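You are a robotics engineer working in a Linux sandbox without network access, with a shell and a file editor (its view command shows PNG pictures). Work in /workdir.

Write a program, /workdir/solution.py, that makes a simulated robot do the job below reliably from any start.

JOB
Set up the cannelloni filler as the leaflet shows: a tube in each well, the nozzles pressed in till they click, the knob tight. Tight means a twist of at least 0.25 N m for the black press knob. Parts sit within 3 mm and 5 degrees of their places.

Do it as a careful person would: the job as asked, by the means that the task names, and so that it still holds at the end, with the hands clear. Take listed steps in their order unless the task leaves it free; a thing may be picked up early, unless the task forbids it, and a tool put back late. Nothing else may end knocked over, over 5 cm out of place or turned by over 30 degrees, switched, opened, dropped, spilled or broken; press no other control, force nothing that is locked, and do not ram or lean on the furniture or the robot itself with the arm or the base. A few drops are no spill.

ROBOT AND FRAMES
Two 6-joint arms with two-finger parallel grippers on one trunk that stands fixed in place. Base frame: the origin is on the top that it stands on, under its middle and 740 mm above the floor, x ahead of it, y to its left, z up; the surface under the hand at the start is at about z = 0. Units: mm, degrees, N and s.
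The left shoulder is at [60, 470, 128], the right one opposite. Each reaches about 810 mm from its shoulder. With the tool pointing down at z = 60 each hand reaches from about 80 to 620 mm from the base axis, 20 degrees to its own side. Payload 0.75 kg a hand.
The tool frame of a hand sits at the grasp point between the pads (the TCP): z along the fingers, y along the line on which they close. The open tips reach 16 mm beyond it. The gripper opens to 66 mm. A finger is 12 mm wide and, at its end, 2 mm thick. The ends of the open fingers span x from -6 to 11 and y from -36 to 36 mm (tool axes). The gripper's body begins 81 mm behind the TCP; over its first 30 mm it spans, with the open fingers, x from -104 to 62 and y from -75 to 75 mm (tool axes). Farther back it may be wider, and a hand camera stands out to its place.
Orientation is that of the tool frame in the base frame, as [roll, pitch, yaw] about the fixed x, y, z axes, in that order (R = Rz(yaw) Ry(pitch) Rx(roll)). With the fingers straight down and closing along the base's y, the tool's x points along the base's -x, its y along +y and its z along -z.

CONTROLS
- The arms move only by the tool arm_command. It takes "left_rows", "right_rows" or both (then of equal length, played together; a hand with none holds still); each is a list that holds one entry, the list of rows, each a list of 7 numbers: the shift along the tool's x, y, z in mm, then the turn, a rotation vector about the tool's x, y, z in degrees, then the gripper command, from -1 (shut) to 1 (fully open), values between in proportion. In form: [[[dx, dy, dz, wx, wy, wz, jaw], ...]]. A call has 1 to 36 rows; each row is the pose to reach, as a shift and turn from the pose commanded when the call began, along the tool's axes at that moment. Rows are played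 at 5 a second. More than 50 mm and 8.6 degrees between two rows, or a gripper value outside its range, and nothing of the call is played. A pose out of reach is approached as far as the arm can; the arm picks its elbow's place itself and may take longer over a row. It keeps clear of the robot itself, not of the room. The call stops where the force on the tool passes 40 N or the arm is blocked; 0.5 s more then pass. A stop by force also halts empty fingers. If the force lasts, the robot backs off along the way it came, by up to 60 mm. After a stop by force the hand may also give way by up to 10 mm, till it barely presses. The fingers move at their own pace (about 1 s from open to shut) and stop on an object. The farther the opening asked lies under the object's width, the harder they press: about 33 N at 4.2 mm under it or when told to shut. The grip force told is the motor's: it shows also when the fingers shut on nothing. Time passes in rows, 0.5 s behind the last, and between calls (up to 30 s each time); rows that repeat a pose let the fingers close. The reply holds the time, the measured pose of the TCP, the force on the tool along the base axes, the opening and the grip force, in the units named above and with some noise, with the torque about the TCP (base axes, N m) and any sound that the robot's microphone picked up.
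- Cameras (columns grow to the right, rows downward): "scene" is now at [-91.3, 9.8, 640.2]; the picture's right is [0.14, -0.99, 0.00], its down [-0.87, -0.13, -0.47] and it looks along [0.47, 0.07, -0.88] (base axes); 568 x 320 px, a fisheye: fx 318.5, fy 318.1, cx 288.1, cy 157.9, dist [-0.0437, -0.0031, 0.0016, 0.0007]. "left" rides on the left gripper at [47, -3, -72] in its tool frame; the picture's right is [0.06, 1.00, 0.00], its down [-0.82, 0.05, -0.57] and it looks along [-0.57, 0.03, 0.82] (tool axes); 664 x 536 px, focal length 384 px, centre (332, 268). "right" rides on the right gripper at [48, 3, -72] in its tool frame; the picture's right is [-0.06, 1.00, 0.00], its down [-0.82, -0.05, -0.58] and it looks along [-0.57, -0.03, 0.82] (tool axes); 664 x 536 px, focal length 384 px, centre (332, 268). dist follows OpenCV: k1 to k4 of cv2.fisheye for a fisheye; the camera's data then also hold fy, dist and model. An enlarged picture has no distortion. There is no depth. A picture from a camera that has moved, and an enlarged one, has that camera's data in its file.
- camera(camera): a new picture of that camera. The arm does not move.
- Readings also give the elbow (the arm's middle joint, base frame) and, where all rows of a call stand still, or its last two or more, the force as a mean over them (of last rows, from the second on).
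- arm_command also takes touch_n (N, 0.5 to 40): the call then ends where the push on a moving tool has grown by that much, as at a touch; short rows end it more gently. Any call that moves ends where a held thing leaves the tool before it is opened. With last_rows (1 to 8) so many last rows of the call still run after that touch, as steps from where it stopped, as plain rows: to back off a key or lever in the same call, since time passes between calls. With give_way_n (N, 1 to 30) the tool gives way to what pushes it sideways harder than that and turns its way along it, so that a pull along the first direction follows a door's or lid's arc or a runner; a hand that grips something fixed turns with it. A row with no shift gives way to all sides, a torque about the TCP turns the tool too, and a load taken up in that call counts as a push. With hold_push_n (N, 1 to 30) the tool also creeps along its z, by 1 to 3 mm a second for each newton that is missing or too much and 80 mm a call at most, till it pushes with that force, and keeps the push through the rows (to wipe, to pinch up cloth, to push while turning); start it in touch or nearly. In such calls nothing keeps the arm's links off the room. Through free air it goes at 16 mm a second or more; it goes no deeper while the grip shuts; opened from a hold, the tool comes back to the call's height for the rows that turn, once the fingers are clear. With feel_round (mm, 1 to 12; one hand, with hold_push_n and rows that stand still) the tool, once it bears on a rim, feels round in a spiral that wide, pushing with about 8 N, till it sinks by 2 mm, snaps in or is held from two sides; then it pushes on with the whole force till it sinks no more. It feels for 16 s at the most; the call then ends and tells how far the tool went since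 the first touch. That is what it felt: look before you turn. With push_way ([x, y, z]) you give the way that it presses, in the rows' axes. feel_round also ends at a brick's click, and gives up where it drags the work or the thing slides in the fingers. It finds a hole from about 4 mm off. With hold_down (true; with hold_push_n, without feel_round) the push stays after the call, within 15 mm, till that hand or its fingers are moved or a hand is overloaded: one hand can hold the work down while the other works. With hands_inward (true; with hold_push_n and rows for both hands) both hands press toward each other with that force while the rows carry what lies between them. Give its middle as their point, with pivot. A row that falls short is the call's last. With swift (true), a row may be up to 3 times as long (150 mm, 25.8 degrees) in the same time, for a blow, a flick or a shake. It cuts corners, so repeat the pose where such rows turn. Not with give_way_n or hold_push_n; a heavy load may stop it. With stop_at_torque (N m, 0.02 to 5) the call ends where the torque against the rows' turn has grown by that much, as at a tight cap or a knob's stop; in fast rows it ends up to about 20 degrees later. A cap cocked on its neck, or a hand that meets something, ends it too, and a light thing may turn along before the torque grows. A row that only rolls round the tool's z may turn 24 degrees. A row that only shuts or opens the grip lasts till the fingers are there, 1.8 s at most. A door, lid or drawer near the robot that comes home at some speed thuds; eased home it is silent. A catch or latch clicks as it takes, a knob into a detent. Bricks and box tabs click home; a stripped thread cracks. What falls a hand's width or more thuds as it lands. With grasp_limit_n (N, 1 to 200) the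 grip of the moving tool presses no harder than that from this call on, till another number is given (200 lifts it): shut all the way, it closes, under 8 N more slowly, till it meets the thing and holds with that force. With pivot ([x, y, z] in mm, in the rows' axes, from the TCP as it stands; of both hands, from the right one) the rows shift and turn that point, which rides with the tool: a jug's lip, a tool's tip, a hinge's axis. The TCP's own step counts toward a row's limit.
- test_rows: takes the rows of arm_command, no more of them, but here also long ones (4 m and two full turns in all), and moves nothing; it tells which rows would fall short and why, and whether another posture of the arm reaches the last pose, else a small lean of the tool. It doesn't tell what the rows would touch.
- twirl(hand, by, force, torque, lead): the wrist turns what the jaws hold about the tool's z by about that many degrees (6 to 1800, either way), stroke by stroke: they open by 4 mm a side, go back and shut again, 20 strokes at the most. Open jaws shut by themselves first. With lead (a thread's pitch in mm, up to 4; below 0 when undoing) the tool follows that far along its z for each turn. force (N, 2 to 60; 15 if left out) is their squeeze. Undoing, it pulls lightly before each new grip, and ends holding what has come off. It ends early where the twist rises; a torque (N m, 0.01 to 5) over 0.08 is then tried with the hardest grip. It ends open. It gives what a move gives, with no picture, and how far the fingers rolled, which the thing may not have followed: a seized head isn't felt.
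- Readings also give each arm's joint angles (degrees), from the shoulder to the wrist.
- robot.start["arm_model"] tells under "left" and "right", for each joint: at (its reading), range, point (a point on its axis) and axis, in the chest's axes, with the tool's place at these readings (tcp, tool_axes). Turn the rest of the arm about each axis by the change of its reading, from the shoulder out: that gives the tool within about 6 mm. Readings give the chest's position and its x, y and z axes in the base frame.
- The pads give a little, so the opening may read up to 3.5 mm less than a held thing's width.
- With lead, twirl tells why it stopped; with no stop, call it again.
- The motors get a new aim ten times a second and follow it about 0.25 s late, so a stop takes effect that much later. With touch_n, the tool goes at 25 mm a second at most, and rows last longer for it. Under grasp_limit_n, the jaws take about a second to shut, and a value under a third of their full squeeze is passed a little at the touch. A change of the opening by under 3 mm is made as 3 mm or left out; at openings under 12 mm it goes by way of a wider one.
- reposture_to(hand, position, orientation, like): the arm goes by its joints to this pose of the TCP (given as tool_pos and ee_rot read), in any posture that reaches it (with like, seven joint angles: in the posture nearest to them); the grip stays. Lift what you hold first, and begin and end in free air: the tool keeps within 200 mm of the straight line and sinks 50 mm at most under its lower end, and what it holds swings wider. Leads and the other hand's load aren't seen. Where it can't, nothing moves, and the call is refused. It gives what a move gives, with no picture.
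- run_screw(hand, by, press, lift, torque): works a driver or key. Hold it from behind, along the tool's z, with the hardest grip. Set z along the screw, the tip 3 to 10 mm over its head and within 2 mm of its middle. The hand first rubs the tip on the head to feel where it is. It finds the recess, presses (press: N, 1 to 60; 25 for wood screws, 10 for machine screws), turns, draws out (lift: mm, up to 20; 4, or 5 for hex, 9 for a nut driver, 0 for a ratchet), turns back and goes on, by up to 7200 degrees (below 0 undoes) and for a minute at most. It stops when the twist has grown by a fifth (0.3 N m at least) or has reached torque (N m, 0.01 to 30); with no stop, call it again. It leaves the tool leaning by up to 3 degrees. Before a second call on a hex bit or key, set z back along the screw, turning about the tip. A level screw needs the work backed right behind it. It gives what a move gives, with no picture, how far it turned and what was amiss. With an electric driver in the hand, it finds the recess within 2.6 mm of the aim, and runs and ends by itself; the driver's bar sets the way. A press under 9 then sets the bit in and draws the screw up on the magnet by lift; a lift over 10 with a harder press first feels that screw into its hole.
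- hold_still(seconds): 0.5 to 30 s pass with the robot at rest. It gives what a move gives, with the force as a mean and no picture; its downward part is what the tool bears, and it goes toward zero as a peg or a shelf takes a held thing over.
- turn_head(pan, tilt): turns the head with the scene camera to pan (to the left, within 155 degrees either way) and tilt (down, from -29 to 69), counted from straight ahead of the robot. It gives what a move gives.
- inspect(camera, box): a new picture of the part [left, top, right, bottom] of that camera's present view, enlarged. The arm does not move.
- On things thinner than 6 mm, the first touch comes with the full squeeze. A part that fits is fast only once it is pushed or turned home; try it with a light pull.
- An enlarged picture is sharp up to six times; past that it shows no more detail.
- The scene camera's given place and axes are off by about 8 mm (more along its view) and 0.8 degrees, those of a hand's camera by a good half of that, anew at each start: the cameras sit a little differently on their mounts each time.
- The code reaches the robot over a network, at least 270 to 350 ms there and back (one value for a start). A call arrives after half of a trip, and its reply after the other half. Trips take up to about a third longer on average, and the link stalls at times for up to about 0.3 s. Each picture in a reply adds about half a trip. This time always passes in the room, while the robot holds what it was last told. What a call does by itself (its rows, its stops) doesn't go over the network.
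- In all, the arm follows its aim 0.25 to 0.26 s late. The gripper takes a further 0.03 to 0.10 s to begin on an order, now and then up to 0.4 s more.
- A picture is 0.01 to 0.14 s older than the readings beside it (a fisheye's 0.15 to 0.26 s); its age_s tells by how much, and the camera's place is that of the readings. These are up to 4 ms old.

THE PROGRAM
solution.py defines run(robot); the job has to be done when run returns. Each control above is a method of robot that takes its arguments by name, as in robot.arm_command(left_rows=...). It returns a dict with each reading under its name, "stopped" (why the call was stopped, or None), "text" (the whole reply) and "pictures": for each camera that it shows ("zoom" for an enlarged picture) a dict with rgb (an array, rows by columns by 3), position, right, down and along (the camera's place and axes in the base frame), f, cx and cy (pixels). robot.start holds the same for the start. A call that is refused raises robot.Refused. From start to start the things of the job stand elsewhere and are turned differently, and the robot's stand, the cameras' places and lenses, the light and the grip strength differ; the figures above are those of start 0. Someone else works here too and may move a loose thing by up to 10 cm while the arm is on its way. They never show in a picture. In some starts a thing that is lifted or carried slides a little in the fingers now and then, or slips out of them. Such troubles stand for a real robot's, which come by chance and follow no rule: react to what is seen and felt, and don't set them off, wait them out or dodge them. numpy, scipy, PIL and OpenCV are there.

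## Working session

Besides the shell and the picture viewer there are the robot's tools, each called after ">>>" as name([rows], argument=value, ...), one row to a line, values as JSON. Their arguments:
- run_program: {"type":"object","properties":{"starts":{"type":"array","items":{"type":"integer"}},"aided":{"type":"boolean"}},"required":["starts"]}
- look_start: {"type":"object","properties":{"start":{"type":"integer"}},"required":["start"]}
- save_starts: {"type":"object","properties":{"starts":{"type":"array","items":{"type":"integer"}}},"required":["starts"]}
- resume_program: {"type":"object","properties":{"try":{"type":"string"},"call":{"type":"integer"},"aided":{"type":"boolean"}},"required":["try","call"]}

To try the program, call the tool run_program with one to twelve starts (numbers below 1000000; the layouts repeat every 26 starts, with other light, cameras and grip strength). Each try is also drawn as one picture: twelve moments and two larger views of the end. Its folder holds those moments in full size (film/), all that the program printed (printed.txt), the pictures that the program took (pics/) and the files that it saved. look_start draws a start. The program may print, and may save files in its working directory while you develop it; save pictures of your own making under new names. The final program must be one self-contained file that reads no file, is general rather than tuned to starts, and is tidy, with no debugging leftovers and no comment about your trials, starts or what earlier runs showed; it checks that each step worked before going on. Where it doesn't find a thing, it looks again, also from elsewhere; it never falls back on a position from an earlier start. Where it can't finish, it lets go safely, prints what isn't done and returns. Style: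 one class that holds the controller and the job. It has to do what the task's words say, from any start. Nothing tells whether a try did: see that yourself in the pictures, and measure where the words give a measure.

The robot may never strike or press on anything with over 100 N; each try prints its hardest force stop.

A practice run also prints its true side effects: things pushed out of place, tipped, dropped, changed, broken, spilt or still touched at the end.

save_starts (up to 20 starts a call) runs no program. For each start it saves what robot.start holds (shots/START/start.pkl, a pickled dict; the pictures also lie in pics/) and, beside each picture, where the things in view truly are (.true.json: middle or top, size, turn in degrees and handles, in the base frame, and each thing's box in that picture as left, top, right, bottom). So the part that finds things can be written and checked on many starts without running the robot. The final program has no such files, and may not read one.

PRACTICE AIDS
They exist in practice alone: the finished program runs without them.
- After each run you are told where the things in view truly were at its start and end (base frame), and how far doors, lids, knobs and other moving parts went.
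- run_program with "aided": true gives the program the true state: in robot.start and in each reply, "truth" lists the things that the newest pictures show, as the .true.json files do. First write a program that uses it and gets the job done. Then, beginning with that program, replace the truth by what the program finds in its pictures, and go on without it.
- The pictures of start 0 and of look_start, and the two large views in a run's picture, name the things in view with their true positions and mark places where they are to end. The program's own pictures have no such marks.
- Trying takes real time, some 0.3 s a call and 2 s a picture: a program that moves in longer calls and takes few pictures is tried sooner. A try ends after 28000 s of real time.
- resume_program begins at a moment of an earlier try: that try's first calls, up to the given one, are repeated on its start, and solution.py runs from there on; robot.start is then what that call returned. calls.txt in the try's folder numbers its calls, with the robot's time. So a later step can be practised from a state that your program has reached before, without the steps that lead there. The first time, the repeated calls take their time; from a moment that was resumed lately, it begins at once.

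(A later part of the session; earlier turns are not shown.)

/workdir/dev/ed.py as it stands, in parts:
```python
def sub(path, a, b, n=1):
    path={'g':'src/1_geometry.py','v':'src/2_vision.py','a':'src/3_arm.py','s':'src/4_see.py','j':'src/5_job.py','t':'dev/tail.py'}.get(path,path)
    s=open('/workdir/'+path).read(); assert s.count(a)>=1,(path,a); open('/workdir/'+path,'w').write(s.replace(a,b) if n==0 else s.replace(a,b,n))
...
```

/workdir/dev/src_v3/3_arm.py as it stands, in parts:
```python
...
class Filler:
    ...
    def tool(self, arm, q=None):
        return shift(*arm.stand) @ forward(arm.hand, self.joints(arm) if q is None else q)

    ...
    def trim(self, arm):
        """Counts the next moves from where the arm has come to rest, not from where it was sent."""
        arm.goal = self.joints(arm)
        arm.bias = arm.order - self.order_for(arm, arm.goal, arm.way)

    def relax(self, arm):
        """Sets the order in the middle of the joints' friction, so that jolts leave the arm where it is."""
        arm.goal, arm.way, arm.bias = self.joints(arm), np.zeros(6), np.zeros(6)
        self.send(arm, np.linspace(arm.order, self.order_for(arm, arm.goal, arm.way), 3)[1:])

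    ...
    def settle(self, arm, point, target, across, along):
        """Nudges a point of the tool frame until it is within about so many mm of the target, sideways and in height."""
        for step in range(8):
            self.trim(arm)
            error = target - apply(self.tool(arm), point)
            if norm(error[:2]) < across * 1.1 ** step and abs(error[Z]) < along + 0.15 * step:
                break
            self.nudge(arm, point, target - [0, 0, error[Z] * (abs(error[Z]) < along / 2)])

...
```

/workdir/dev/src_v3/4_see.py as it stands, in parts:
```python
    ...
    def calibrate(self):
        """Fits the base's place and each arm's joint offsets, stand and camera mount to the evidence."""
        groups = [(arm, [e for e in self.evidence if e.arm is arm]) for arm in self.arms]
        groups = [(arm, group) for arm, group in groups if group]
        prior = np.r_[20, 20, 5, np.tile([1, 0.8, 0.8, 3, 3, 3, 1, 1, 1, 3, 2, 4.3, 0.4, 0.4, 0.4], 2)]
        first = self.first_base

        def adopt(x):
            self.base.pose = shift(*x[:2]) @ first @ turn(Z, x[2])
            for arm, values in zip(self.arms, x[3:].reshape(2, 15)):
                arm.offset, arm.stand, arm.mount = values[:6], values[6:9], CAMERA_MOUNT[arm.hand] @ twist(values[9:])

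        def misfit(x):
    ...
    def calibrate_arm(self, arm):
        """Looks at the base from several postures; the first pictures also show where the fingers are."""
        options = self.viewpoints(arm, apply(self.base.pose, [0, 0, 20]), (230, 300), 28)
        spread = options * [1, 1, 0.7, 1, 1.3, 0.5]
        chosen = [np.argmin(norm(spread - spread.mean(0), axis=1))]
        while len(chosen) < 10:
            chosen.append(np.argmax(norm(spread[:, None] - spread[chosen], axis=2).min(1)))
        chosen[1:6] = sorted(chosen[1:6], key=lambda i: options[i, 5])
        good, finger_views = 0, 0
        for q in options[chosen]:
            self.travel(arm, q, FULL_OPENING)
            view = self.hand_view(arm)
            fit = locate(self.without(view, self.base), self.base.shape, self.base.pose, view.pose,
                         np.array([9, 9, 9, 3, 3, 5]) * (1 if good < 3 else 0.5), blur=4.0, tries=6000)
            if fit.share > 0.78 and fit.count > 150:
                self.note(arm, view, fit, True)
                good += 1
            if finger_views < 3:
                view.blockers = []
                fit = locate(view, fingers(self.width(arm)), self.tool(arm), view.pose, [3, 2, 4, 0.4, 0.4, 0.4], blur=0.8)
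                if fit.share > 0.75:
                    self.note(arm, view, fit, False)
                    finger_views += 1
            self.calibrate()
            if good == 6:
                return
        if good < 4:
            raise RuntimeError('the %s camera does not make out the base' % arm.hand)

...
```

>>> run_program(starts=[235,1003,1029,1032,1093,1108,1089,1058,1092,1024,1109,1064])

```text
start 235: the program ran to its end; ended at 1248 s after 572 calls; force stops 0; side effects: none; picture: runs/069_start235/film.png
truly, at the start (base frame, mm): cannelloni tube middle [79.0, -54.0, 45.0], turned 173.0 degrees; cannelloni tube middle [312.0, 338.0, 45.0], turned -42.0 degrees; cannelloni tube middle [156.0, 302.0, 45.0], turned -57.0 degrees; cannelloni tube middle [461.0, 287.0, 45.0], turned -176.0 degrees; cannelloni tube middle [255.0, 75.0, 45.0], turned -121.0 degrees; cannelloni tube middle [283.0, 155.0, 45.0], turned -162.0 degrees; black spacer sleeve middle [467.0, -11.0, 48.0], turned 44.0 degrees; white nozzle disc middle [418.0, 157.0, 15.0], turned -90.0 degrees; clear barrel middle [303.0, -600.0, 28.0], turned 115.0 degrees; blue piston middle [413.0, -285.0, 20.0], turned -157.0 degrees; red nozzle middle [164.0, 10.0, 10.0], turned 86.0 degrees; red nozzle middle [162.0, -381.0, 10.0], turned 85.0 degrees; red nozzle middle [80.0, -199.0, 10.0], turned -80.0 degrees; red nozzle middle [356.0, -413.0, 10.0], turned 116.0 degrees; red nozzle middle [131.0, -136.0, 10.0], turned 156.0 degrees; red nozzle middle [136.0, -203.0, 10.0], turned -64.0 degrees
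truly, at the end (base frame, mm): cannelloni tube middle [281.0, -66.0, 59.0], turned -25.0 degrees; cannelloni tube middle [326.0, -40.0, 59.0], turned 27.0 degrees; cannelloni tube middle [282.0, -116.0, 59.0], turned 97.0 degrees; white nozzle disc middle [325.0, -90.0, 125.0], turned 150.0 degrees; clear barrel middle [325.0, -91.0, 145.0], turned -4.0 degrees; blue piston middle [325.0, -91.0, 160.0], turned -177.0 degrees; red nozzle middle [325.0, -40.0, 111.0], turned 110.0 degrees; red nozzle middle [368.0, -65.0, 111.0], turned 65.0 degrees; red nozzle middle [368.0, -115.0, 111.0], turned -33.0 degrees; red nozzle middle [282.0, -64.0, 111.0], turned 134.0 degrees; red nozzle middle [281.0, -114.0, 111.0], turned -151.0 degrees; black press knob middle [325.0, -90.0, 189.0], turned -12.0 degrees; nozzle block middle [265.0, -290.0, 17.0], turned -90.0 degrees; filler foot middle [325.0, -90.0, 99.0], turned -90.0 degrees
[467] Setback: the right arm was stopped: stopped in row 4 (right hand): the arm was blocked (hand on something outside); the commanded pose is now the meas
[572] The filler is set up.
[572] placed 17 cpu 71 wall 1550

start 1003: the program ran to its end; ended at 1276 s after 557 calls; force stops 0; side effects: none; picture: runs/069_start1003/film.png
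truly, at the start (base frame, mm): cannelloni tube middle [289.0, 311.0, 45.0], turned -30.0 degrees; cannelloni tube middle [162.0, 207.0, 45.0], turned -174.0 degrees; cannelloni tube middle [171.0, 279.0, 45.0], turned -161.0 degrees; cannelloni tube middle [227.0, 231.0, 45.0], turned -113.0 degrees; cannelloni tube middle [239.0, 440.0, 45.0], turned 12.0 degrees; cannelloni tube middle [294.0, 185.0, 45.0], turned 23.0 degrees; black spacer sleeve middle [346.0, 421.0, 48.0], turned -89.0 degrees; white nozzle disc middle [445.0, 295.0, 15.0], turned -90.0 degrees; clear barrel middle [381.0, -361.0, 28.0], turned 95.0 degrees; blue piston middle [429.0, -152.0, 20.0], turned -9.0 degrees; red nozzle middle [272.0, -264.0, 10.0], turned -71.0 degrees; red nozzle middle [151.0, 46.0, 10.0], turned 161.0 degrees; red nozzle middle [90.0, -105.0, 10.0], turned 52.0 degrees; red nozzle middle [97.0, -208.0, 10.0], turned 31.0 degrees; red nozzle middle [476.0, 50.0, 10.0], turned -133.0 degrees; red nozzle middle [162.0, -46.0, 10.0], turned -60.0 degrees
truly, at the end (base frame, mm): cannelloni tube middle [368.0, 36.0, 59.0], turned -154.0 degrees; cannelloni tube middle [325.0, 9.0, 59.0], turned 27.0 degrees; cannelloni tube middle [283.0, 85.0, 59.0], turned 11.0 degrees; cannelloni tube middle [281.0, 34.0, 59.0], turned -73.0 degrees; white nozzle disc middle [325.0, 60.0, 125.0], turned -91.0 degrees; clear barrel middle [325.0, 59.0, 145.0], turned 65.0 degrees; blue piston middle [325.0, 59.0, 160.0], turned 55.0 degrees; red nozzle middle [324.0, 10.0, 111.0], turned -74.0 degrees; red nozzle middle [368.0, 34.0, 111.0], turned -37.0 degrees; red nozzle middle [282.0, 86.0, 111.0], turned 136.0 degrees; red nozzle middle [326.0, 110.0, 111.0], turned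 80.0 degrees; black press knob middle [325.0, 60.0, 189.0], turned 134.0 degrees; nozzle block middle [265.0, -140.0, 17.0], turned -90.0 degrees
[157] Setback: the left arm was stopped: stopped in row 6 (left hand): the held thing left the tool; the commanded pose is now the measured one.
[186] Setback: the disc is not where it was.
[557] The filler is set up.
[557] placed 17 cpu 91 wall 1548

start 1029: the program ran to its end; ended at 1171 s after 494 calls; force stops 0; side effects: none; picture: runs/069_start1029/film.png
truly, at the start (base frame, mm): cannelloni tube middle [289.0, 311.0, 45.0], turned -30.0 degrees; cannelloni tube middle [162.0, 207.0, 45.0], turned -174.0 degrees; cannelloni tube middle [171.0, 279.0, 45.0], turned -161.0 degrees; cannelloni tube middle [227.0, 231.0, 45.0], turned -113.0 degrees; cannelloni tube middle [239.0, 440.0, 45.0], turned 12.0 degrees; cannelloni tube middle [294.0, 185.0, 45.0], turned 23.0 degrees; black spacer sleeve middle [346.0, 421.0, 48.0], turned -89.0 degrees; white nozzle disc middle [445.0, 295.0, 15.0], turned -90.0 degrees; clear barrel middle [381.0, -361.0, 28.0], turned 95.0 degrees; blue piston middle [429.0, -152.0, 20.0], turned -9.0 degrees; red nozzle middle [272.0, -264.0, 10.0], turned -71.0 degrees; red nozzle middle [151.0, 46.0, 10.0], turned 161.0 degrees; red nozzle middle [90.0, -105.0, 10.0], turned 52.0 degrees; red nozzle middle [97.0, -208.0, 10.0], turned 31.0 degrees; red nozzle middle [476.0, 50.0, 10.0], turned -133.0 degrees; red nozzle middle [162.0, -46.0, 10.0], turned -60.0 degrees
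truly, at the end (base frame, mm): cannelloni tube middle [281.0, 85.0, 59.0], turned -115.0 degrees; cannelloni tube middle [282.0, 35.0, 59.0], turned -175.0 degrees; white nozzle disc middle [325.0, 59.0, 125.0], turned -90.0 degrees; clear barrel middle [325.0, 59.0, 145.0], turned 54.0 degrees; blue piston middle [324.0, 60.0, 160.0], turned 56.0 degrees; red nozzle middle [325.0, 9.0, 111.0], turned -65.0 degrees; red nozzle middle [368.0, 35.0, 111.0], turned -38.0 degrees; red nozzle middle [282.0, 84.0, 111.0], turned 162.0 degrees; red nozzle middle [325.0, 109.0, 111.0], turned 99.0 degrees; black press knob middle [325.0, 60.0, 189.0], turned 132.0 degrees; nozzle block middle [265.0, -140.0, 17.0], turned -90.0 degrees
[494] The filler is set up.
[494] placed 17 cpu 75 wall 1411

start 1032: the program ran to its end; ended at 1287 s after 573 calls; force stops 0; side effects: none; picture: runs/069_start1032/film.png
truly, at the start (base frame, mm): cannelloni tube middle [144.0, 75.0, 45.0], turned 66.0 degrees; cannelloni tube middle [308.0, 171.0, 45.0], turned -110.0 degrees; cannelloni tube middle [204.0, 36.0, 45.0], turned 177.0 degrees; cannelloni tube middle [276.0, 342.0, 45.0], turned -132.0 degrees; cannelloni tube middle [194.0, 331.0, 45.0], turned 106.0 degrees; cannelloni tube middle [334.0, 417.0, 45.0], turned 19.0 degrees; black spacer sleeve middle [498.0, 54.0, 48.0], turned -23.0 degrees; white nozzle disc middle [439.0, 255.0, 15.0], turned -90.0 degrees; clear barrel middle [250.0, -479.0, 28.0], turned 35.0 degrees; blue piston middle [418.0, -220.0, 20.0], turned 180.0 degrees; red nozzle middle [490.0, -108.0, 10.0], turned 27.0 degrees; red nozzle middle [185.0, 173.0, 10.0], turned 135.0 degrees; red nozzle middle [590.0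, -331.0, 10.0], turned -48.0 degrees; red nozzle middle [444.0, 126.0, 10.0], turned 88.0 degrees; red nozzle middle [155.0, -229.0, 10.0], turned -92.0 degrees; red nozzle middle [414.0, -365.0, 10.0], turned 13.0 degrees
truly, at the end (base frame, mm): cannelloni tube middle [369.0, 35.0, 59.0], turned 174.0 degrees; cannelloni tube middle [283.0, -15.0, 59.0], turned -21.0 degrees; cannelloni tube middle [281.0, 35.0, 59.0], turned -100.0 degrees; white nozzle disc middle [325.0, 10.0, 125.0], turned -86.0 degrees; clear barrel middle [324.0, 11.0, 145.0], turned -75.0 degrees; blue piston middle [325.0, 10.0, 160.0], turned -47.0 degrees; red nozzle middle [328.0, -40.0, 111.0], turned -75.0 degrees; red nozzle middle [283.0, -17.0, 111.0], turned -138.0 degrees; red nozzle middle [321.0, 60.0, 111.0], turned 62.0 degrees; red nozzle middle [370.0, -12.0, 111.0], turned -32.0 degrees; black press knob middle [325.0, 10.0, 189.0], turned -151.0 degrees; nozzle block middle [265.0, -190.0, 17.0], turned -90.0 degrees
[573] The filler is set up.
[573] placed 17 cpu 75 wall 1578

start 1093: the program ran to its end; ended at 1119 s after 495 calls; force stops 0; side effects: none; picture: runs/069_start1093/film.png
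truly, at the start (base frame, mm): cannelloni tube middle [79.0, -54.0, 45.0], turned 173.0 degrees; cannelloni tube middle [312.0, 338.0, 45.0], turned -42.0 degrees; cannelloni tube middle [156.0, 302.0, 45.0], turned -57.0 degrees; cannelloni tube middle [461.0, 287.0, 45.0], turned -176.0 degrees; cannelloni tube middle [255.0, 75.0, 45.0], turned -121.0 degrees; cannelloni tube middle [283.0, 155.0, 45.0], turned -162.0 degrees; black spacer sleeve middle [467.0, -11.0, 48.0], turned 44.0 degrees; white nozzle disc middle [418.0, 157.0, 15.0], turned -90.0 degrees; clear barrel middle [303.0, -600.0, 28.0], turned 115.0 degrees; blue piston middle [413.0, -285.0, 20.0], turned -157.0 degrees; red nozzle middle [164.0, 10.0, 10.0], turned 86.0 degrees; red nozzle middle [162.0, -381.0, 10.0], turned 85.0 degrees; red nozzle middle [80.0, -199.0, 10.0], turned -80.0 degrees; red nozzle middle [356.0, -413.0, 10.0], turned 116.0 degrees; red nozzle middle [131.0, -136.0, 10.0], turned 156.0 degrees; red nozzle middle [136.0, -203.0, 10.0], turned -64.0 degrees
truly, at the end (base frame, mm): cannelloni tube middle [369.0, -115.0, 59.0], turned 157.0 degrees; cannelloni tube middle [281.0, -65.0, 59.0], turned -24.0 degrees; cannelloni tube middle [325.0, -40.0, 59.0], turned 43.0 degrees; cannelloni tube middle [281.0, -115.0, 59.0], turned -74.0 degrees; black spacer sleeve middle [325.0, -90.0, 62.0], turned -27.0 degrees; white nozzle disc middle [325.0, -90.0, 125.0], turned 149.0 degrees; clear barrel middle [326.0, -90.0, 145.0], turned -7.0 degrees; blue piston middle [324.0, -90.0, 160.0], turned -173.0 degrees; red nozzle middle [326.0, -40.0, 111.0], turned 110.0 degrees; red nozzle middle [368.0, -116.0, 111.0], turned -99.0 degrees; red nozzle middle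 [369.0, -66.0, 111.0], turned 62.0 degrees; red nozzle middle [324.0, -140.0, 111.0], turned -58.0 degrees; red nozzle middle [283.0, -64.0, 111.0], turned 134.0 degrees; red nozzle middle [281.0, -114.0, 111.0], turned -156.0 degrees; black press knob middle [325.0, -90.0, 189.0], turned -12.0 degrees; nozzle block middle [265.0, -290.0, 17.0], turned -90.0 degrees
[495] The filler is set up.
[495] placed 17 cpu 69 wall 1340

start 1108: the program ran to its end; ended at 1320 s after 545 calls; force stops 0; side effects: none; picture: runs/069_start1108/film.png
truly, at the start (base frame, mm): cannelloni tube middle [147.0, 336.0, 45.0], turned -78.0 degrees; cannelloni tube middle [240.0, 145.0, 45.0], turned -54.0 degrees; cannelloni tube middle [488.0, -24.0, 45.0], turned 40.0 degrees; cannelloni tube middle [301.0, 154.0, 45.0], turned -20.0 degrees; cannelloni tube middle [290.0, 215.0, 45.0], turned 176.0 degrees; cannelloni tube middle [338.0, 460.0, 45.0], turned 174.0 degrees; black spacer sleeve middle [369.0, 161.0, 48.0], turned 125.0 degrees; white nozzle disc middle [524.0, 386.0, 15.0], turned 72.0 degrees; clear barrel middle [246.0, -434.0, 28.0], turned 84.0 degrees; blue piston middle [480.0, -375.0, 20.0], turned -177.0 degrees; red nozzle middle [345.0, -191.0, 10.0], turned 174.0 degrees; red nozzle middle [340.0, -123.0, 10.0], turned 57.0 degrees; red nozzle middle [357.0, -313.0, 10.0], turned 4.0 degrees; red nozzle middle [279.0, -300.0, 10.0], turned 11.0 degrees; red nozzle middle [226.0, -287.0, 10.0], turned 108.0 degrees; red nozzle middle [447.0, -197.0, 10.0], turned 178.0 degrees
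truly, at the end (base frame, mm): cannelloni tube middle [282.0, 37.0, 59.0], turned 91.0 degrees; cannelloni tube middle [368.0, -15.0, 59.0], turned 119.0 degrees; cannelloni tube middle [281.0, -15.0, 59.0], turned 43.0 degrees; white nozzle disc middle [325.0, 10.0, 125.0], turned -90.0 degrees; clear barrel middle [326.0, 10.0, 145.0], turned -21.0 degrees; blue piston middle [324.0, 10.0, 160.0], turned -78.0 degrees; red nozzle middle [325.0, -40.0, 111.0], turned -75.0 degrees; red nozzle middle [368.0, 35.0, 111.0], turned 113.0 degrees; red nozzle middle [368.0, -15.0, 111.0], turned -45.0 degrees; red nozzle middle [325.0, 60.0, 111.0], turned 56.0 degrees; red nozzle middle [281.0, 35.0, 111.0], turned -94.0 degrees; red nozzle middle [282.0, -15.0, 111.0], turned -149.0 degrees; black press knob middle [325.0, 10.0, 189.0], turned -152.0 degrees; nozzle block middle [262.0, -194.0, 17.0], turned -90.0 degrees
[545] The filler is set up.
[545] placed 17 cpu 75 wall 1558

start 1089: the program ran to its end; ended at 1276 s after 551 calls; force stops 0; side effects: none; picture: runs/069_start1089/film.png
truly, at the start (base frame, mm): cannelloni tube middle [406.0, 356.0, 45.0], turned -18.0 degrees; cannelloni tube middle [296.0, 405.0, 45.0], turned 123.0 degrees; cannelloni tube middle [155.0, 282.0, 45.0], turned 115.0 degrees; cannelloni tube middle [321.0, 323.0, 45.0], turned 109.0 degrees; cannelloni tube middle [221.0, 355.0, 45.0], turned -58.0 degrees; cannelloni tube middle [76.0, 239.0, 45.0], turned -152.0 degrees; black spacer sleeve middle [236.0, 262.0, 48.0], turned -87.0 degrees; white nozzle disc middle [445.0, 245.0, 15.0], turned -90.0 degrees; clear barrel middle [283.0, -459.0, 28.0], turned 165.0 degrees; blue piston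 middle [401.0, -187.0, 20.0], turned -83.0 degrees; red nozzle middle [199.0, 151.0, 10.0], turned 177.0 degrees; red nozzle middle [508.0, -357.0, 10.0], turned 84.0 degrees; red nozzle middle [316.0, -314.0, 10.0], turned -124.0 degrees; red nozzle middle [184.0, 1.0, 10.0], turned -37.0 degrees; red nozzle middle [453.0, -12.0, 10.0], turned -151.0 degrees; red nozzle middle [213.0, -310.0, 10.0], turned 12.0 degrees
truly, at the end (base frame, mm): cannelloni tube middle [281.0, 35.0, 59.0], turned -29.0 degrees; cannelloni tube middle [282.0, -15.0, 59.0], turned 176.0 degrees; white nozzle disc middle [325.0, 10.0, 125.0], turned -90.0 degrees; clear barrel middle [326.0, 10.0, 145.0], turned 53.0 degrees; blue piston middle [325.0, 10.0, 160.0], turned 43.0 degrees; red nozzle middle [325.0, -40.0, 111.0], turned -70.0 degrees; red nozzle middle [368.0, -15.0, 111.0], turned -48.0 degrees; red nozzle middle [368.0, 35.0, 111.0], turned 60.0 degrees; red nozzle middle [325.0, 60.0, 111.0], turned 49.0 degrees; red nozzle middle [281.0, -15.0, 111.0], turned -171.0 degrees; black press knob middle [325.0, 10.0, 189.0], turned -156.0 degrees; nozzle block middle [265.0, -190.0, 17.0], turned -90.0 degrees
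[551] The filler is set up.
[551] placed 17 cpu 76 wall 1566

start 1058: the program ran to its end; ended at 1197 s after 536 calls; force stops 0; side effects: none; picture: runs/069_start1058/film.png
truly, at the start (base frame, mm): cannelloni tube middle [144.0, 75.0, 45.0], turned 66.0 degrees; cannelloni tube middle [308.0, 171.0, 45.0], turned -110.0 degrees; cannelloni tube middle [204.0, 36.0, 45.0], turned 177.0 degrees; cannelloni tube middle [276.0, 342.0, 45.0], turned -132.0 degrees; cannelloni tube middle [195.0, 331.0, 45.0], turned 106.0 degrees; cannelloni tube middle [334.0, 416.0, 45.0], turned 19.0 degrees; black spacer sleeve middle [498.0, 54.0, 48.0], turned -23.0 degrees; white nozzle disc middle [439.0, 255.0, 15.0], turned -90.0 degrees; clear barrel middle [249.0, -479.0, 28.0], turned 35.0 degrees; blue piston middle [418.0, -220.0, 20.0], turned 180.0 degrees; red nozzle middle [490.0, -108.0, 10.0], turned 27.0 degrees; red nozzle middle [185.0, 173.0, 10.0], turned 135.0 degrees; red nozzle middle [589.0, -331.0, 10.0], turned -48.0 degrees; red nozzle middle [444.0, 126.0, 10.0], turned 88.0 degrees; red nozzle middle [155.0, -229.0, 10.0], turned -92.0 degrees; red nozzle middle [414.0, -365.0, 10.0], turned 13.0 degrees
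truly, at the end (base frame, mm): cannelloni tube middle [281.0, -14.0, 59.0], turned 108.0 degrees; cannelloni tube middle [282.0, 34.0, 59.0], turned -95.0 degrees; cannelloni tube middle [326.0, -41.0, 59.0], turned 164.0 degrees; white nozzle disc middle [325.0, 10.0, 125.0], turned -90.0 degrees; clear barrel middle [326.0, 10.0, 145.0], turned -120.0 degrees; blue piston middle [325.0, 10.0, 160.0], turned -34.0 degrees; red nozzle middle [325.0, -40.0, 111.0], turned -85.0 degrees; red nozzle middle [368.0, 35.0, 111.0], turned 41.0 degrees; red nozzle middle [282.0, -15.0, 111.0], turned -138.0 degrees; red nozzle middle [282.0, 35.0, 111.0], turned 150.0 degrees; red nozzle middle [368.0, -15.0, 111.0], turned -41.0 degrees; black press knob middle [325.0, 10.0, 189.0], turned -153.0 degrees; nozzle block middle [265.0, -190.0, 17.0], turned -90.0 degrees
[388] Setback: the piston is not where it was.
[536] The filler is set up.
[536] placed 17 cpu 73 wall 1410

start 1092: the program ran to its end; ended at 1301 s after 569 calls; force stops 0; side effects: none; picture: runs/069_start1092/film.png
truly, at the start (base frame, mm): cannelloni tube middle [188.0, 134.0, 45.0], turned 156.0 degrees; cannelloni tube middle [390.0, 163.0, 45.0], turned -98.0 degrees; cannelloni tube middle [125.0, 296.0, 45.0], turned -52.0 degrees; cannelloni tube middle [295.0, 418.0, 45.0], turned -144.0 degrees; cannelloni tube middle [296.0, 527.0, 45.0], turned 85.0 degrees; cannelloni tube middle [188.0, 242.0, 45.0], turned 108.0 degrees; black spacer sleeve middle [163.0, -34.0, 48.0], turned 61.0 degrees; white nozzle disc middle [412.0, 295.0, 15.0], turned -95.0 degrees; clear barrel middle [286.0, -401.0, 28.0], turned 29.0 degrees; blue piston middle [435.0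, -215.0, 20.0], turned -89.0 degrees; red nozzle middle [108.0, -78.0, 10.0], turned 87.0 degrees; red nozzle middle [486.0, -81.0, 10.0], turned -120.0 degrees; red nozzle middle [483.0, -431.0, 10.0], turned 107.0 degrees; red nozzle middle [554.0, -361.0, 10.0], turned -42.0 degrees; red nozzle middle [303.0, -271.0, 10.0], turned -156.0 degrees; red nozzle middle [181.0, -185.0, 10.0], turned -56.0 degrees
truly, at the end (base frame, mm): cannelloni tube middle [281.0, -15.0, 59.0], turned -178.0 degrees; cannelloni tube middle [281.0, 36.0, 59.0], turned 83.0 degrees; black spacer sleeve middle [325.0, 10.0, 62.0], turned 72.0 degrees; white nozzle disc middle [325.0, 10.0, 125.0], turned -91.0 degrees; clear barrel middle [325.0, 11.0, 145.0], turned -64.0 degrees; blue piston middle [325.0, 11.0, 160.0], turned -19.0 degrees; red nozzle middle [282.0, 36.0, 111.0], turned 161.0 degrees; red nozzle middle [368.0, 35.0, 111.0], turned 93.0 degrees; red nozzle middle [281.0, -14.0, 111.0], turned -150.0 degrees; red nozzle middle [324.0, -40.0, 111.0], turned -62.0 degrees; red nozzle middle [368.0, -15.0, 111.0], turned -46.0 degrees; red nozzle middle [326.0, 60.0, 111.0], turned 67.0 degrees; black press knob middle [325.0, 11.0, 189.0], turned 130.0 degrees; nozzle block middle [265.0, -190.0, 17.0], turned -90.0 degrees
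[569] The filler is set up.
[569] placed 17 cpu 73 wall 1651

start 1024: the program ran to its end; ended at 1181 s after 531 calls; force stops 0; side effects: none; picture: runs/069_start1024/film.png
truly, at the start (base frame, mm): cannelloni tube middle [250.0, 121.0, 45.0], turned 70.0 degrees; cannelloni tube middle [408.0, 51.0, 45.0], turned -21.0 degrees; cannelloni tube middle [387.0, 353.0, 45.0], turned 83.0 degrees; cannelloni tube middle [258.0, 182.0, 45.0], turned 24.0 degrees; cannelloni tube middle [449.0, -20.0, 45.0], turned 12.0 degrees; cannelloni tube middle [110.0, 86.0, 45.0], turned 10.0 degrees; black spacer sleeve middle [167.0, -179.0, 48.0], turned 132.0 degrees; white nozzle disc middle [416.0, 210.0, 15.0], turned 15.0 degrees; clear barrel middle [236.0, -539.0, 28.0], turned 89.0 degrees; blue piston middle [446.0, -273.0, 20.0], turned -96.0 degrees; red nozzle middle [301.0, -409.0, 10.0], turned -47.0 degrees; red nozzle middle [271.0, 33.0, 10.0], turned -9.0 degrees; red nozzle middle [16.0, -249.0, 10.0], turned -111.0 degrees; red nozzle middle [147.0, -251.0, 10.0], turned 140.0 degrees; red nozzle middle [334.0, -254.0, 10.0], turned 114.0 degrees; red nozzle middle [112.0, -128.0, 10.0], turned 171.0 degrees
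truly, at the end (base frame, mm): cannelloni tube middle [281.0, -65.0, 59.0], turned 99.0 degrees; cannelloni tube middle [369.0, -115.0, 59.0], turned 94.0 degrees; cannelloni tube middle [370.0, -64.0, 59.0], turned -63.0 degrees; cannelloni tube middle [282.0, -116.0, 59.0], turned 108.0 degrees; cannelloni tube middle [323.0, -141.0, 59.0], turned 55.0 degrees; cannelloni tube middle [324.0, -41.0, 59.0], turned 75.0 degrees; black spacer sleeve middle [325.0, -89.0, 62.0], turned 101.0 degrees; white nozzle disc middle [325.0, -90.0, 125.0], turned 30.0 degrees; clear barrel middle [325.0, -89.0, 145.0], turned -13.0 degrees; blue piston middle [325.0, -90.0, 160.0], turned -103.0 degrees; red nozzle middle [369.0, -65.0, 111.0], turned 98.0 degrees; red nozzle middle [325.0, -140.0, 111.0], turned -74.0 degrees; red nozzle middle [369.0, -115.0, 111.0], turned -62.0 degrees; red nozzle middle [282.0, -65.0, 111.0], turned 127.0 degrees; red nozzle middle [326.0, -40.0, 111.0], turned -20.0 degrees; red nozzle middle [282.0, -115.0, 111.0], turned -145.0 degrees
[186] Setback: the disc is not where it was.
[531] The filler is set up.
[531] placed 17 cpu 75 wall 1499

start 1109: the program ran to its end; ended at 1266 s after 556 calls; force stops 0; side effects: none; picture: runs/069_start1109/film.png
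truly, at the start (base frame, mm): cannelloni tube middle [184.0, -17.0, 45.0], turned 165.0 degrees; cannelloni tube middle [87.0, 327.0, 45.0], turned -115.0 degrees; cannelloni tube middle [453.0, 28.0, 45.0], turned -92.0 degrees; cannelloni tube middle [232.0, 371.0, 45.0], turned 175.0 degrees; cannelloni tube middle [262.0, 99.0, 45.0], turned 96.0 degrees; cannelloni tube middle [307.0, 351.0, 45.0], turned 73.0 degrees; black spacer sleeve middle [312.0, 204.0, 48.0], turned 149.0 degrees; white nozzle disc middle [433.0, 191.0, 15.0], turned -93.0 degrees; clear barrel middle [319.0, -448.0, 28.0], turned -90.0 degrees; blue piston middle [395.0, -245.0, 20.0], turned -87.0 degrees; red nozzle middle [426.0, -412.0, 10.0], turned 91.0 degrees; red nozzle middle [58.0, -259.0, 10.0], turned -130.0 degrees; red nozzle middle [475.0, -31.0, 10.0], turned -117.0 degrees; red nozzle middle [142.0, -185.0, 10.0], turned 107.0 degrees; red nozzle middle [530.0, -286.0, 10.0], turned 36.0 degrees; red nozzle middle [139.0, -267.0, 10.0], turned 24.0 degrees
truly, at the end (base frame, mm): cannelloni tube middle [324.0, -89.0, 59.0], turned 139.0 degrees; cannelloni tube middle [281.0, -67.0, 59.0], turned 118.0 degrees; cannelloni tube middle [369.0, -65.0, 59.0], turned -28.0 degrees; cannelloni tube middle [324.0, 10.0, 59.0], turned -23.0 degrees; cannelloni tube middle [369.0, -16.0, 59.0], turned 138.0 degrees; cannelloni tube middle [281.0, -16.0, 59.0], turned -104.0 degrees; black spacer sleeve middle [325.0, -40.0, 62.0], turned -140.0 degrees; white nozzle disc middle [324.0, -40.0, 125.0], turned -89.0 degrees; clear barrel middle [325.0, -41.0, 145.0], turned 147.0 degrees; blue piston middle [325.0, -40.0, 160.0], turned -103.0 degrees; red nozzle middle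 [281.0, -16.0, 111.0], turned 163.0 degrees; red nozzle middle [281.0, -66.0, 111.0], turned 178.0 degrees; red nozzle middle [324.0, 10.0, 111.0], turned 44.0 degrees; red nozzle middle [325.0, -90.0, 111.0], turned -89.0 degrees; red nozzle middle [368.0, -65.0, 111.0], turned -45.0 degrees; red nozzle middle [367.0, -15.0, 111.0], turned 15.0 degrees
[556] The filler is set up.
[556] placed 17 cpu 75 wall 1495

start 1064: the program ran to its end; ended at 1173 s after 497 calls; force stops 0; side effects: none; picture: runs/069_start1064/film.png
truly, at the start (base frame, mm): cannelloni tube middle [144.0, 198.0, 45.0], turned -72.0 degrees; cannelloni tube middle [247.0, 330.0, 45.0], turned -15.0 degrees; cannelloni tube middle [248.0, 225.0, 45.0], turned -95.0 degrees; cannelloni tube middle [418.0, 178.0, 45.0], turned -152.0 degrees; cannelloni tube middle [268.0, 498.0, 45.0], turned 42.0 degrees; cannelloni tube middle [92.0, 119.0, 45.0], turned 74.0 degrees; black spacer sleeve middle [408.0, 40.0, 48.0], turned -62.0 degrees; white nozzle disc middle [368.0, 304.0, 15.0], turned -84.0 degrees; clear barrel middle [255.0, -325.0, 28.0], turned -90.0 degrees; blue piston middle [374.0, -162.0, 20.0], turned -94.0 degrees; red nozzle middle [100.0, -150.0, 10.0], turned -117.0 degrees; red nozzle middle [13.0, -267.0, 10.0], turned 78.0 degrees; red nozzle middle [28.0, -156.0, 10.0], turned 40.0 degrees; red nozzle middle [65.0, -247.0, 10.0], turned -156.0 degrees; red nozzle middle [369.0, -349.0, 10.0], turned -86.0 degrees; red nozzle middle [120.0, -60.0, 10.0], turned -53.0 degrees
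truly, at the end (base frame, mm): cannelloni tube middle [231.0, 35.0, 59.0], turned 68.0 degrees; cannelloni tube middle [232.0, 85.0, 59.0], turned -111.0 degrees; white nozzle disc middle [275.0, 60.0, 125.0], turned 91.0 degrees; clear barrel middle [276.0, 61.0, 145.0], turned 110.0 degrees; blue piston middle [275.0, 60.0, 160.0], turned -163.0 degrees; red nozzle middle [318.0, 86.0, 111.0], turned 20.0 degrees; red nozzle middle [232.0, 35.0, 111.0], turned 177.0 degrees; red nozzle middle [231.0, 85.0, 111.0], turned 152.0 degrees; red nozzle middle [274.0, 110.0, 111.0], turned 51.0 degrees; red nozzle middle [275.0, 10.0, 111.0], turned -73.0 degrees; red nozzle middle [318.0, 36.0, 111.0], turned -45.0 degrees; black press knob middle [275.0, 60.0, 189.0], turned -116.0 degrees; nozzle block middle [215.0, -140.0, 17.0], turned -90.0 degrees
[497] The filler is set up.
[497] placed 17 cpu 76 wall 1419
```

```bash
cd /workdir; cat dev/ed.py; python - <<'E'
import sys; sys.path.insert(0,'dev')
from ed import *
sub('src/4_see.py', """self.tool(arm), view.pose, [3, 2, 4, 0.4, 0.4, 0.4], blur=0.8)
                if fit.share > 0.75:""", """self.tool(arm), view.pose, [4, 4, 8, 0.4, 0.4, 0.4], 1.6, 20000)
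                if fit.share > 0.9:  # with less, it may have taken a finger's cut-out for its outline""")
sub('src/4_see.py', """            if good == 6:
                return
        if good < 4:
            raise RuntimeError('the %s camera does not make out the base' % arm.hand)""", """            if good >= 6 and finger_views:
                return
        if good < 4 or not finger_views:
            raise RuntimeError('the %s camera does not make out the base and the fingers' % arm.hand)""")
sub('src/4_see.py', "1, 1, 1, 3, 2, 4.3, 0.4, 0.4, 0.4]", "1, 1, 1, 3, 3, 6, 0.4, 0.4, 0.4]")
sub('a', '''of the target, sideways and in height."""
        for step in range(8):
            self.trim(arm)
''', '''of the target, sideways and in height."""
        for step in range(8):
            if self.reply[arm.hand + '_ft_force'][Z] > 11:  # it bears on something
                self.relax(arm)
                break
            self.trim(arm)
''')
E
diff -r dev/src_v3 src; for s in 235 1003 1029 1032 1093 1108 1089; do echo $s; grep "fingers" runs/069_start$s/log.txt | cut -c1-110; done
```

```text
def sub(path, a, b, n=1):
    path={'g':'src/1_geometry.py','v':'src/2_vision.py','a':'src/3_arm.py','s':'src/4_see.py','j':'src/5_job.py','t':'dev/tail.py'}.get(path,path)
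    s=open('/workdir/'+path).read(); assert s.count(a)>=1,(path,a); open('/workdir/'+path,'w').write(s.replace(a,b) if n==0 else s.replace(a,b,n))
def method(path, name, text):
    "replace a method (or top-level function) whole"
    import re
    path={'g':'src/1_geometry.py','v':'src/2_vision.py','a':'src/3_arm.py','s':'src/4_see.py','j':'src/5_job.py','t':'dev/tail.py'}.get(path,path)
    s=open('/workdir/'+path).read()
    m=re.search(r'^(    |)def %s\(.*\n(?:(?:\1 .*|)\n)*'%name,s,re.M); assert m,name
    tail=m.group(0)[len(m.group(0).rstrip('\n')):]
    open('/workdir/'+path,'w').write(s[:m.start()]+(text.strip('\n')+tail if text.strip() else '')+s[m.end():])
diff -r dev/src_v3/3_arm.py src/3_arm.py
217a218,220
>             if self.reply[arm.hand + '_ft_force'][Z] > 11:  # it bears on something
>                 self.relax(arm)
>                 break
diff -r dev/src_v3/4_see.py src/4_see.py
219c219
<         prior = np.r_[20, 20, 5, np.tile([1, 0.8, 0.8, 3, 3, 3, 1, 1, 1, 3, 2, 4.3, 0.4, 0.4, 0.4], 2)]
---
>         prior = np.r_[20, 20, 5, np.tile([1, 0.8, 0.8, 3, 3, 3, 1, 1, 1, 3, 3, 6, 0.4, 0.4, 0.4], 2)]
267,268c267,268
<                 fit = locate(view, fingers(self.width(arm)), self.tool(arm), view.pose, [3, 2, 4, 0.4, 0.4, 0.4], blur=0.8)
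<                 if fit.share > 0.75:
---
>                 fit = locate(view, fingers(self.width(arm)), self.tool(arm), view.pose, [4, 4, 8, 0.4, 0.4, 0.4], 1.6, 20000)
>                 if fit.share > 0.9:  # with less, it may have taken a finger's cut-out for its outline
272c272
<             if good == 6:
---
>             if good >= 6 and finger_views:
274,275c274,275
<         if good < 4:
<             raise RuntimeError('the %s camera does not make out the base' % arm.hand)
---
>         if good < 4 or not finger_views:
>             raise RuntimeError('the %s camera does not make out the base and the fingers' % arm.hand)
235
 10   fit calibrate_arm fingers share 0.88 n 93 [ 1.4 -1.2 -3.3  0.1 -1.   0.5]
 12   fit calibrate_arm fingers share 0.88 n 93 [ 0.9  0.1 -0.1  0.1 -0.5  0. ]
 15   fit calibrate_arm fingers share 1.00 n 108 [-4.2 -3.6 10.1  0.1  0.8 -0.8]
 24   fit calibrate_arm fingers share 0.99 n 105 [-3.4  0.2 -0.9  0.   0.1 -0. ]
 27   fit calibrate_arm fingers share 0.99 n 105 [-0.2  0.  -0.  -0.   0.  -0. ]
 29   fit calibrate_arm fingers share 1.00 n 106 [-0.2  0.1 -0.1  0.1 -0.  -0.1]
1003
 10   fit calibrate_arm fingers share 0.63 n 63 [  4.3  -4.4 -10.4  -0.5  -0.8   0.6]
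 12   fit calibrate_arm fingers share 0.79 n 78 [ 2.7 -4.8 -7.  -0.6 -0.5  0.7]
 14   fit calibrate_arm fingers share 0.98 n 89 [-3.   2.1 -7.8 -0.1  0.6 -0.4]
 17   fit calibrate_arm fingers share 0.99 n 90 [-0.6  0.2 -1.4  0.1  0.1 -0.1]
 24   fit calibrate_arm fingers share 1.00 n 108 [-0.6  0.9  4.2 -0.1 -0.4 -0.2]
 27   fit calibrate_arm fingers share 1.00 n 108 [ 0.1 -0.1  0.1 -0.1 -0.1 -0. ]
 29   fit calibrate_arm fingers share 1.00 n 108 [-0.1  0.  -0.1  0.   0.1 -0. ]
1029
 10   fit calibrate_arm fingers share 1.00 n 101 [ 4.9 -2.  -8.2 -0.3 -0.1  0. ]
 13   fit calibrate_arm fingers share 1.00 n 101 [ 0.2 -0.2 -0.1 -0.1 -0.1 -0. ]
 15   fit calibrate_arm fingers share 1.00 n 101 [ 0.3  0.1 -0.2  0.1 -0.2 -0. ]
 25   fit calibrate_arm fingers share 0.52 n 55 [ 1.8  2.1 -4.   0.1  0.4 -0.1]
 28   fit calibrate_arm fingers share 0.49 n 51 [ 1.2  3.2 -2.4 -0.  -0.1  0.5]
 30   fit calibrate_arm fingers share 1.00 n 99 [ 0.1  2.2 -6.4  0.2  0.5 -0.2]
 32   fit calibrate_arm fingers share 0.99 n 98 [-0.5  0.4 -0.5  0.1  0.3  0. ]
 35   fit calibrate_arm fingers share 1.00 n 99 [-0.5  0.2 -0.3  0.   0.3  0. ]
1032
 10   fit calibrate_arm fingers share 1.00 n 108 [ 1.4 -0.9  4.4  0.5 -0.   0.2]
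 12   fit calibrate_arm fingers share 1.00 n 108 [ 0.2  0.3  0.1  0.2 -0.1  0.1]
 15   fit calibrate_arm fingers share 0.99 n 107 [ 0.2  0.1  0.   0.1 -0.  -0. ]
 24   fit calibrate_arm fingers share 0.74 n 77 [ 5.6 -3.8 -2.6 -0.3  0.6 -1.1]
 27   fit calibrate_arm fingers share 1.00 n 97 [  6.    0.1 -10.2   0.3   0.2  -0.1]
 29   fit calibrate_arm fingers share 1.00 n 97 [ 0.3  0.4 -0.3  0.2 -0.1 -0. ]
 31   fit calibrate_arm fingers share 0.98 n 95 [ 0.   0.2 -0.2  0.1  0.1  0.1]
1093
 10   fit calibrate_arm fingers share 0.99 n 105 [ 5.7 -2.  -1.4 -0.  -0.7  0.2]
 13   fit calibrate_arm fingers share 1.00 n 106 [ 0.6 -0.1 -0.1 -0.  -0.3 -0. ]
 15   fit calibrate_arm fingers share 0.98 n 104 [ 0.3 -0.1  0.   0.  -0.   0.1]
 25   fit calibrate_arm fingers share 0.67 n 70 [-1.8 -7.5 -4.3 -0.2  0.7 -0.4]
 27   fit calibrate_arm fingers share 1.00 n 96 [  0.6  -3.2 -13.2   0.1   0.4   0.4]
 29   fit calibrate_arm fingers share 1.00 n 96 [-0.2 -0.3 -0.4  0.1  0.2  0.1]
 31   fit calibrate_arm fingers share 1.00 n 96 [-0.1 -0.1 -0.5  0.1  0.1  0. ]
1108
 10   fit calibrate_arm fingers share 0.96 n 103 [ 5.  -2.   1.1  0.2  0.1  0.2]
 13   fit calibrate_arm fingers share 1.00 n 107 [ 0.5  0.   0.1  0.1 -0.2  0. ]
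 15   fit calibrate_arm fingers share 1.00 n 107 [ 0.2 -0.  -0.1  0.  -0.1 -0. ]
 25   fit calibrate_arm fingers share 0.54 n 55 [  0.3  -2.6 -10.    0.3   0.5  -0.4]
 28   fit calibrate_arm fingers share 1.00 n 95 [ -1.5  -1.5 -12.9   0.2   0.5  -0.2]
 30   fit calibrate_arm fingers share 1.00 n 95 [-0.3 -0.3 -0.2 -0.   0.3  0. ]
 32   fit calibrate_arm fingers share 0.99 n 94 [-0.3 -0.1 -0.2  0.1  0.1  0. ]
1089
 10   fit calibrate_arm fingers share 0.76 n 82 [ 5.4  5.1  7.7 -0.3  0.4 -0.6]
 12   fit calibrate_arm fingers share 0.99 n 106 [ 1.4  1.3 -4.   0.1 -0.1  0.5]
 15   fit calibrate_arm fingers share 1.00 n 107 [ 0.3  0.7 -1.3  0.1 -0.   0.2]
 24   fit calibrate_arm fingers share 1.00 n 108 [ 2.7  5.9  1.2 -0.2  0.1  0.2]
 27   fit calibrate_arm fingers share 1.00 n 108 [-0.4  0.4 -0.   0.1  0.2  0. ]
 29   fit calibrate_arm fingers share 1.00 n 108 [-0.2  0.4 -0.2  0.2  0.1  0. ]
```

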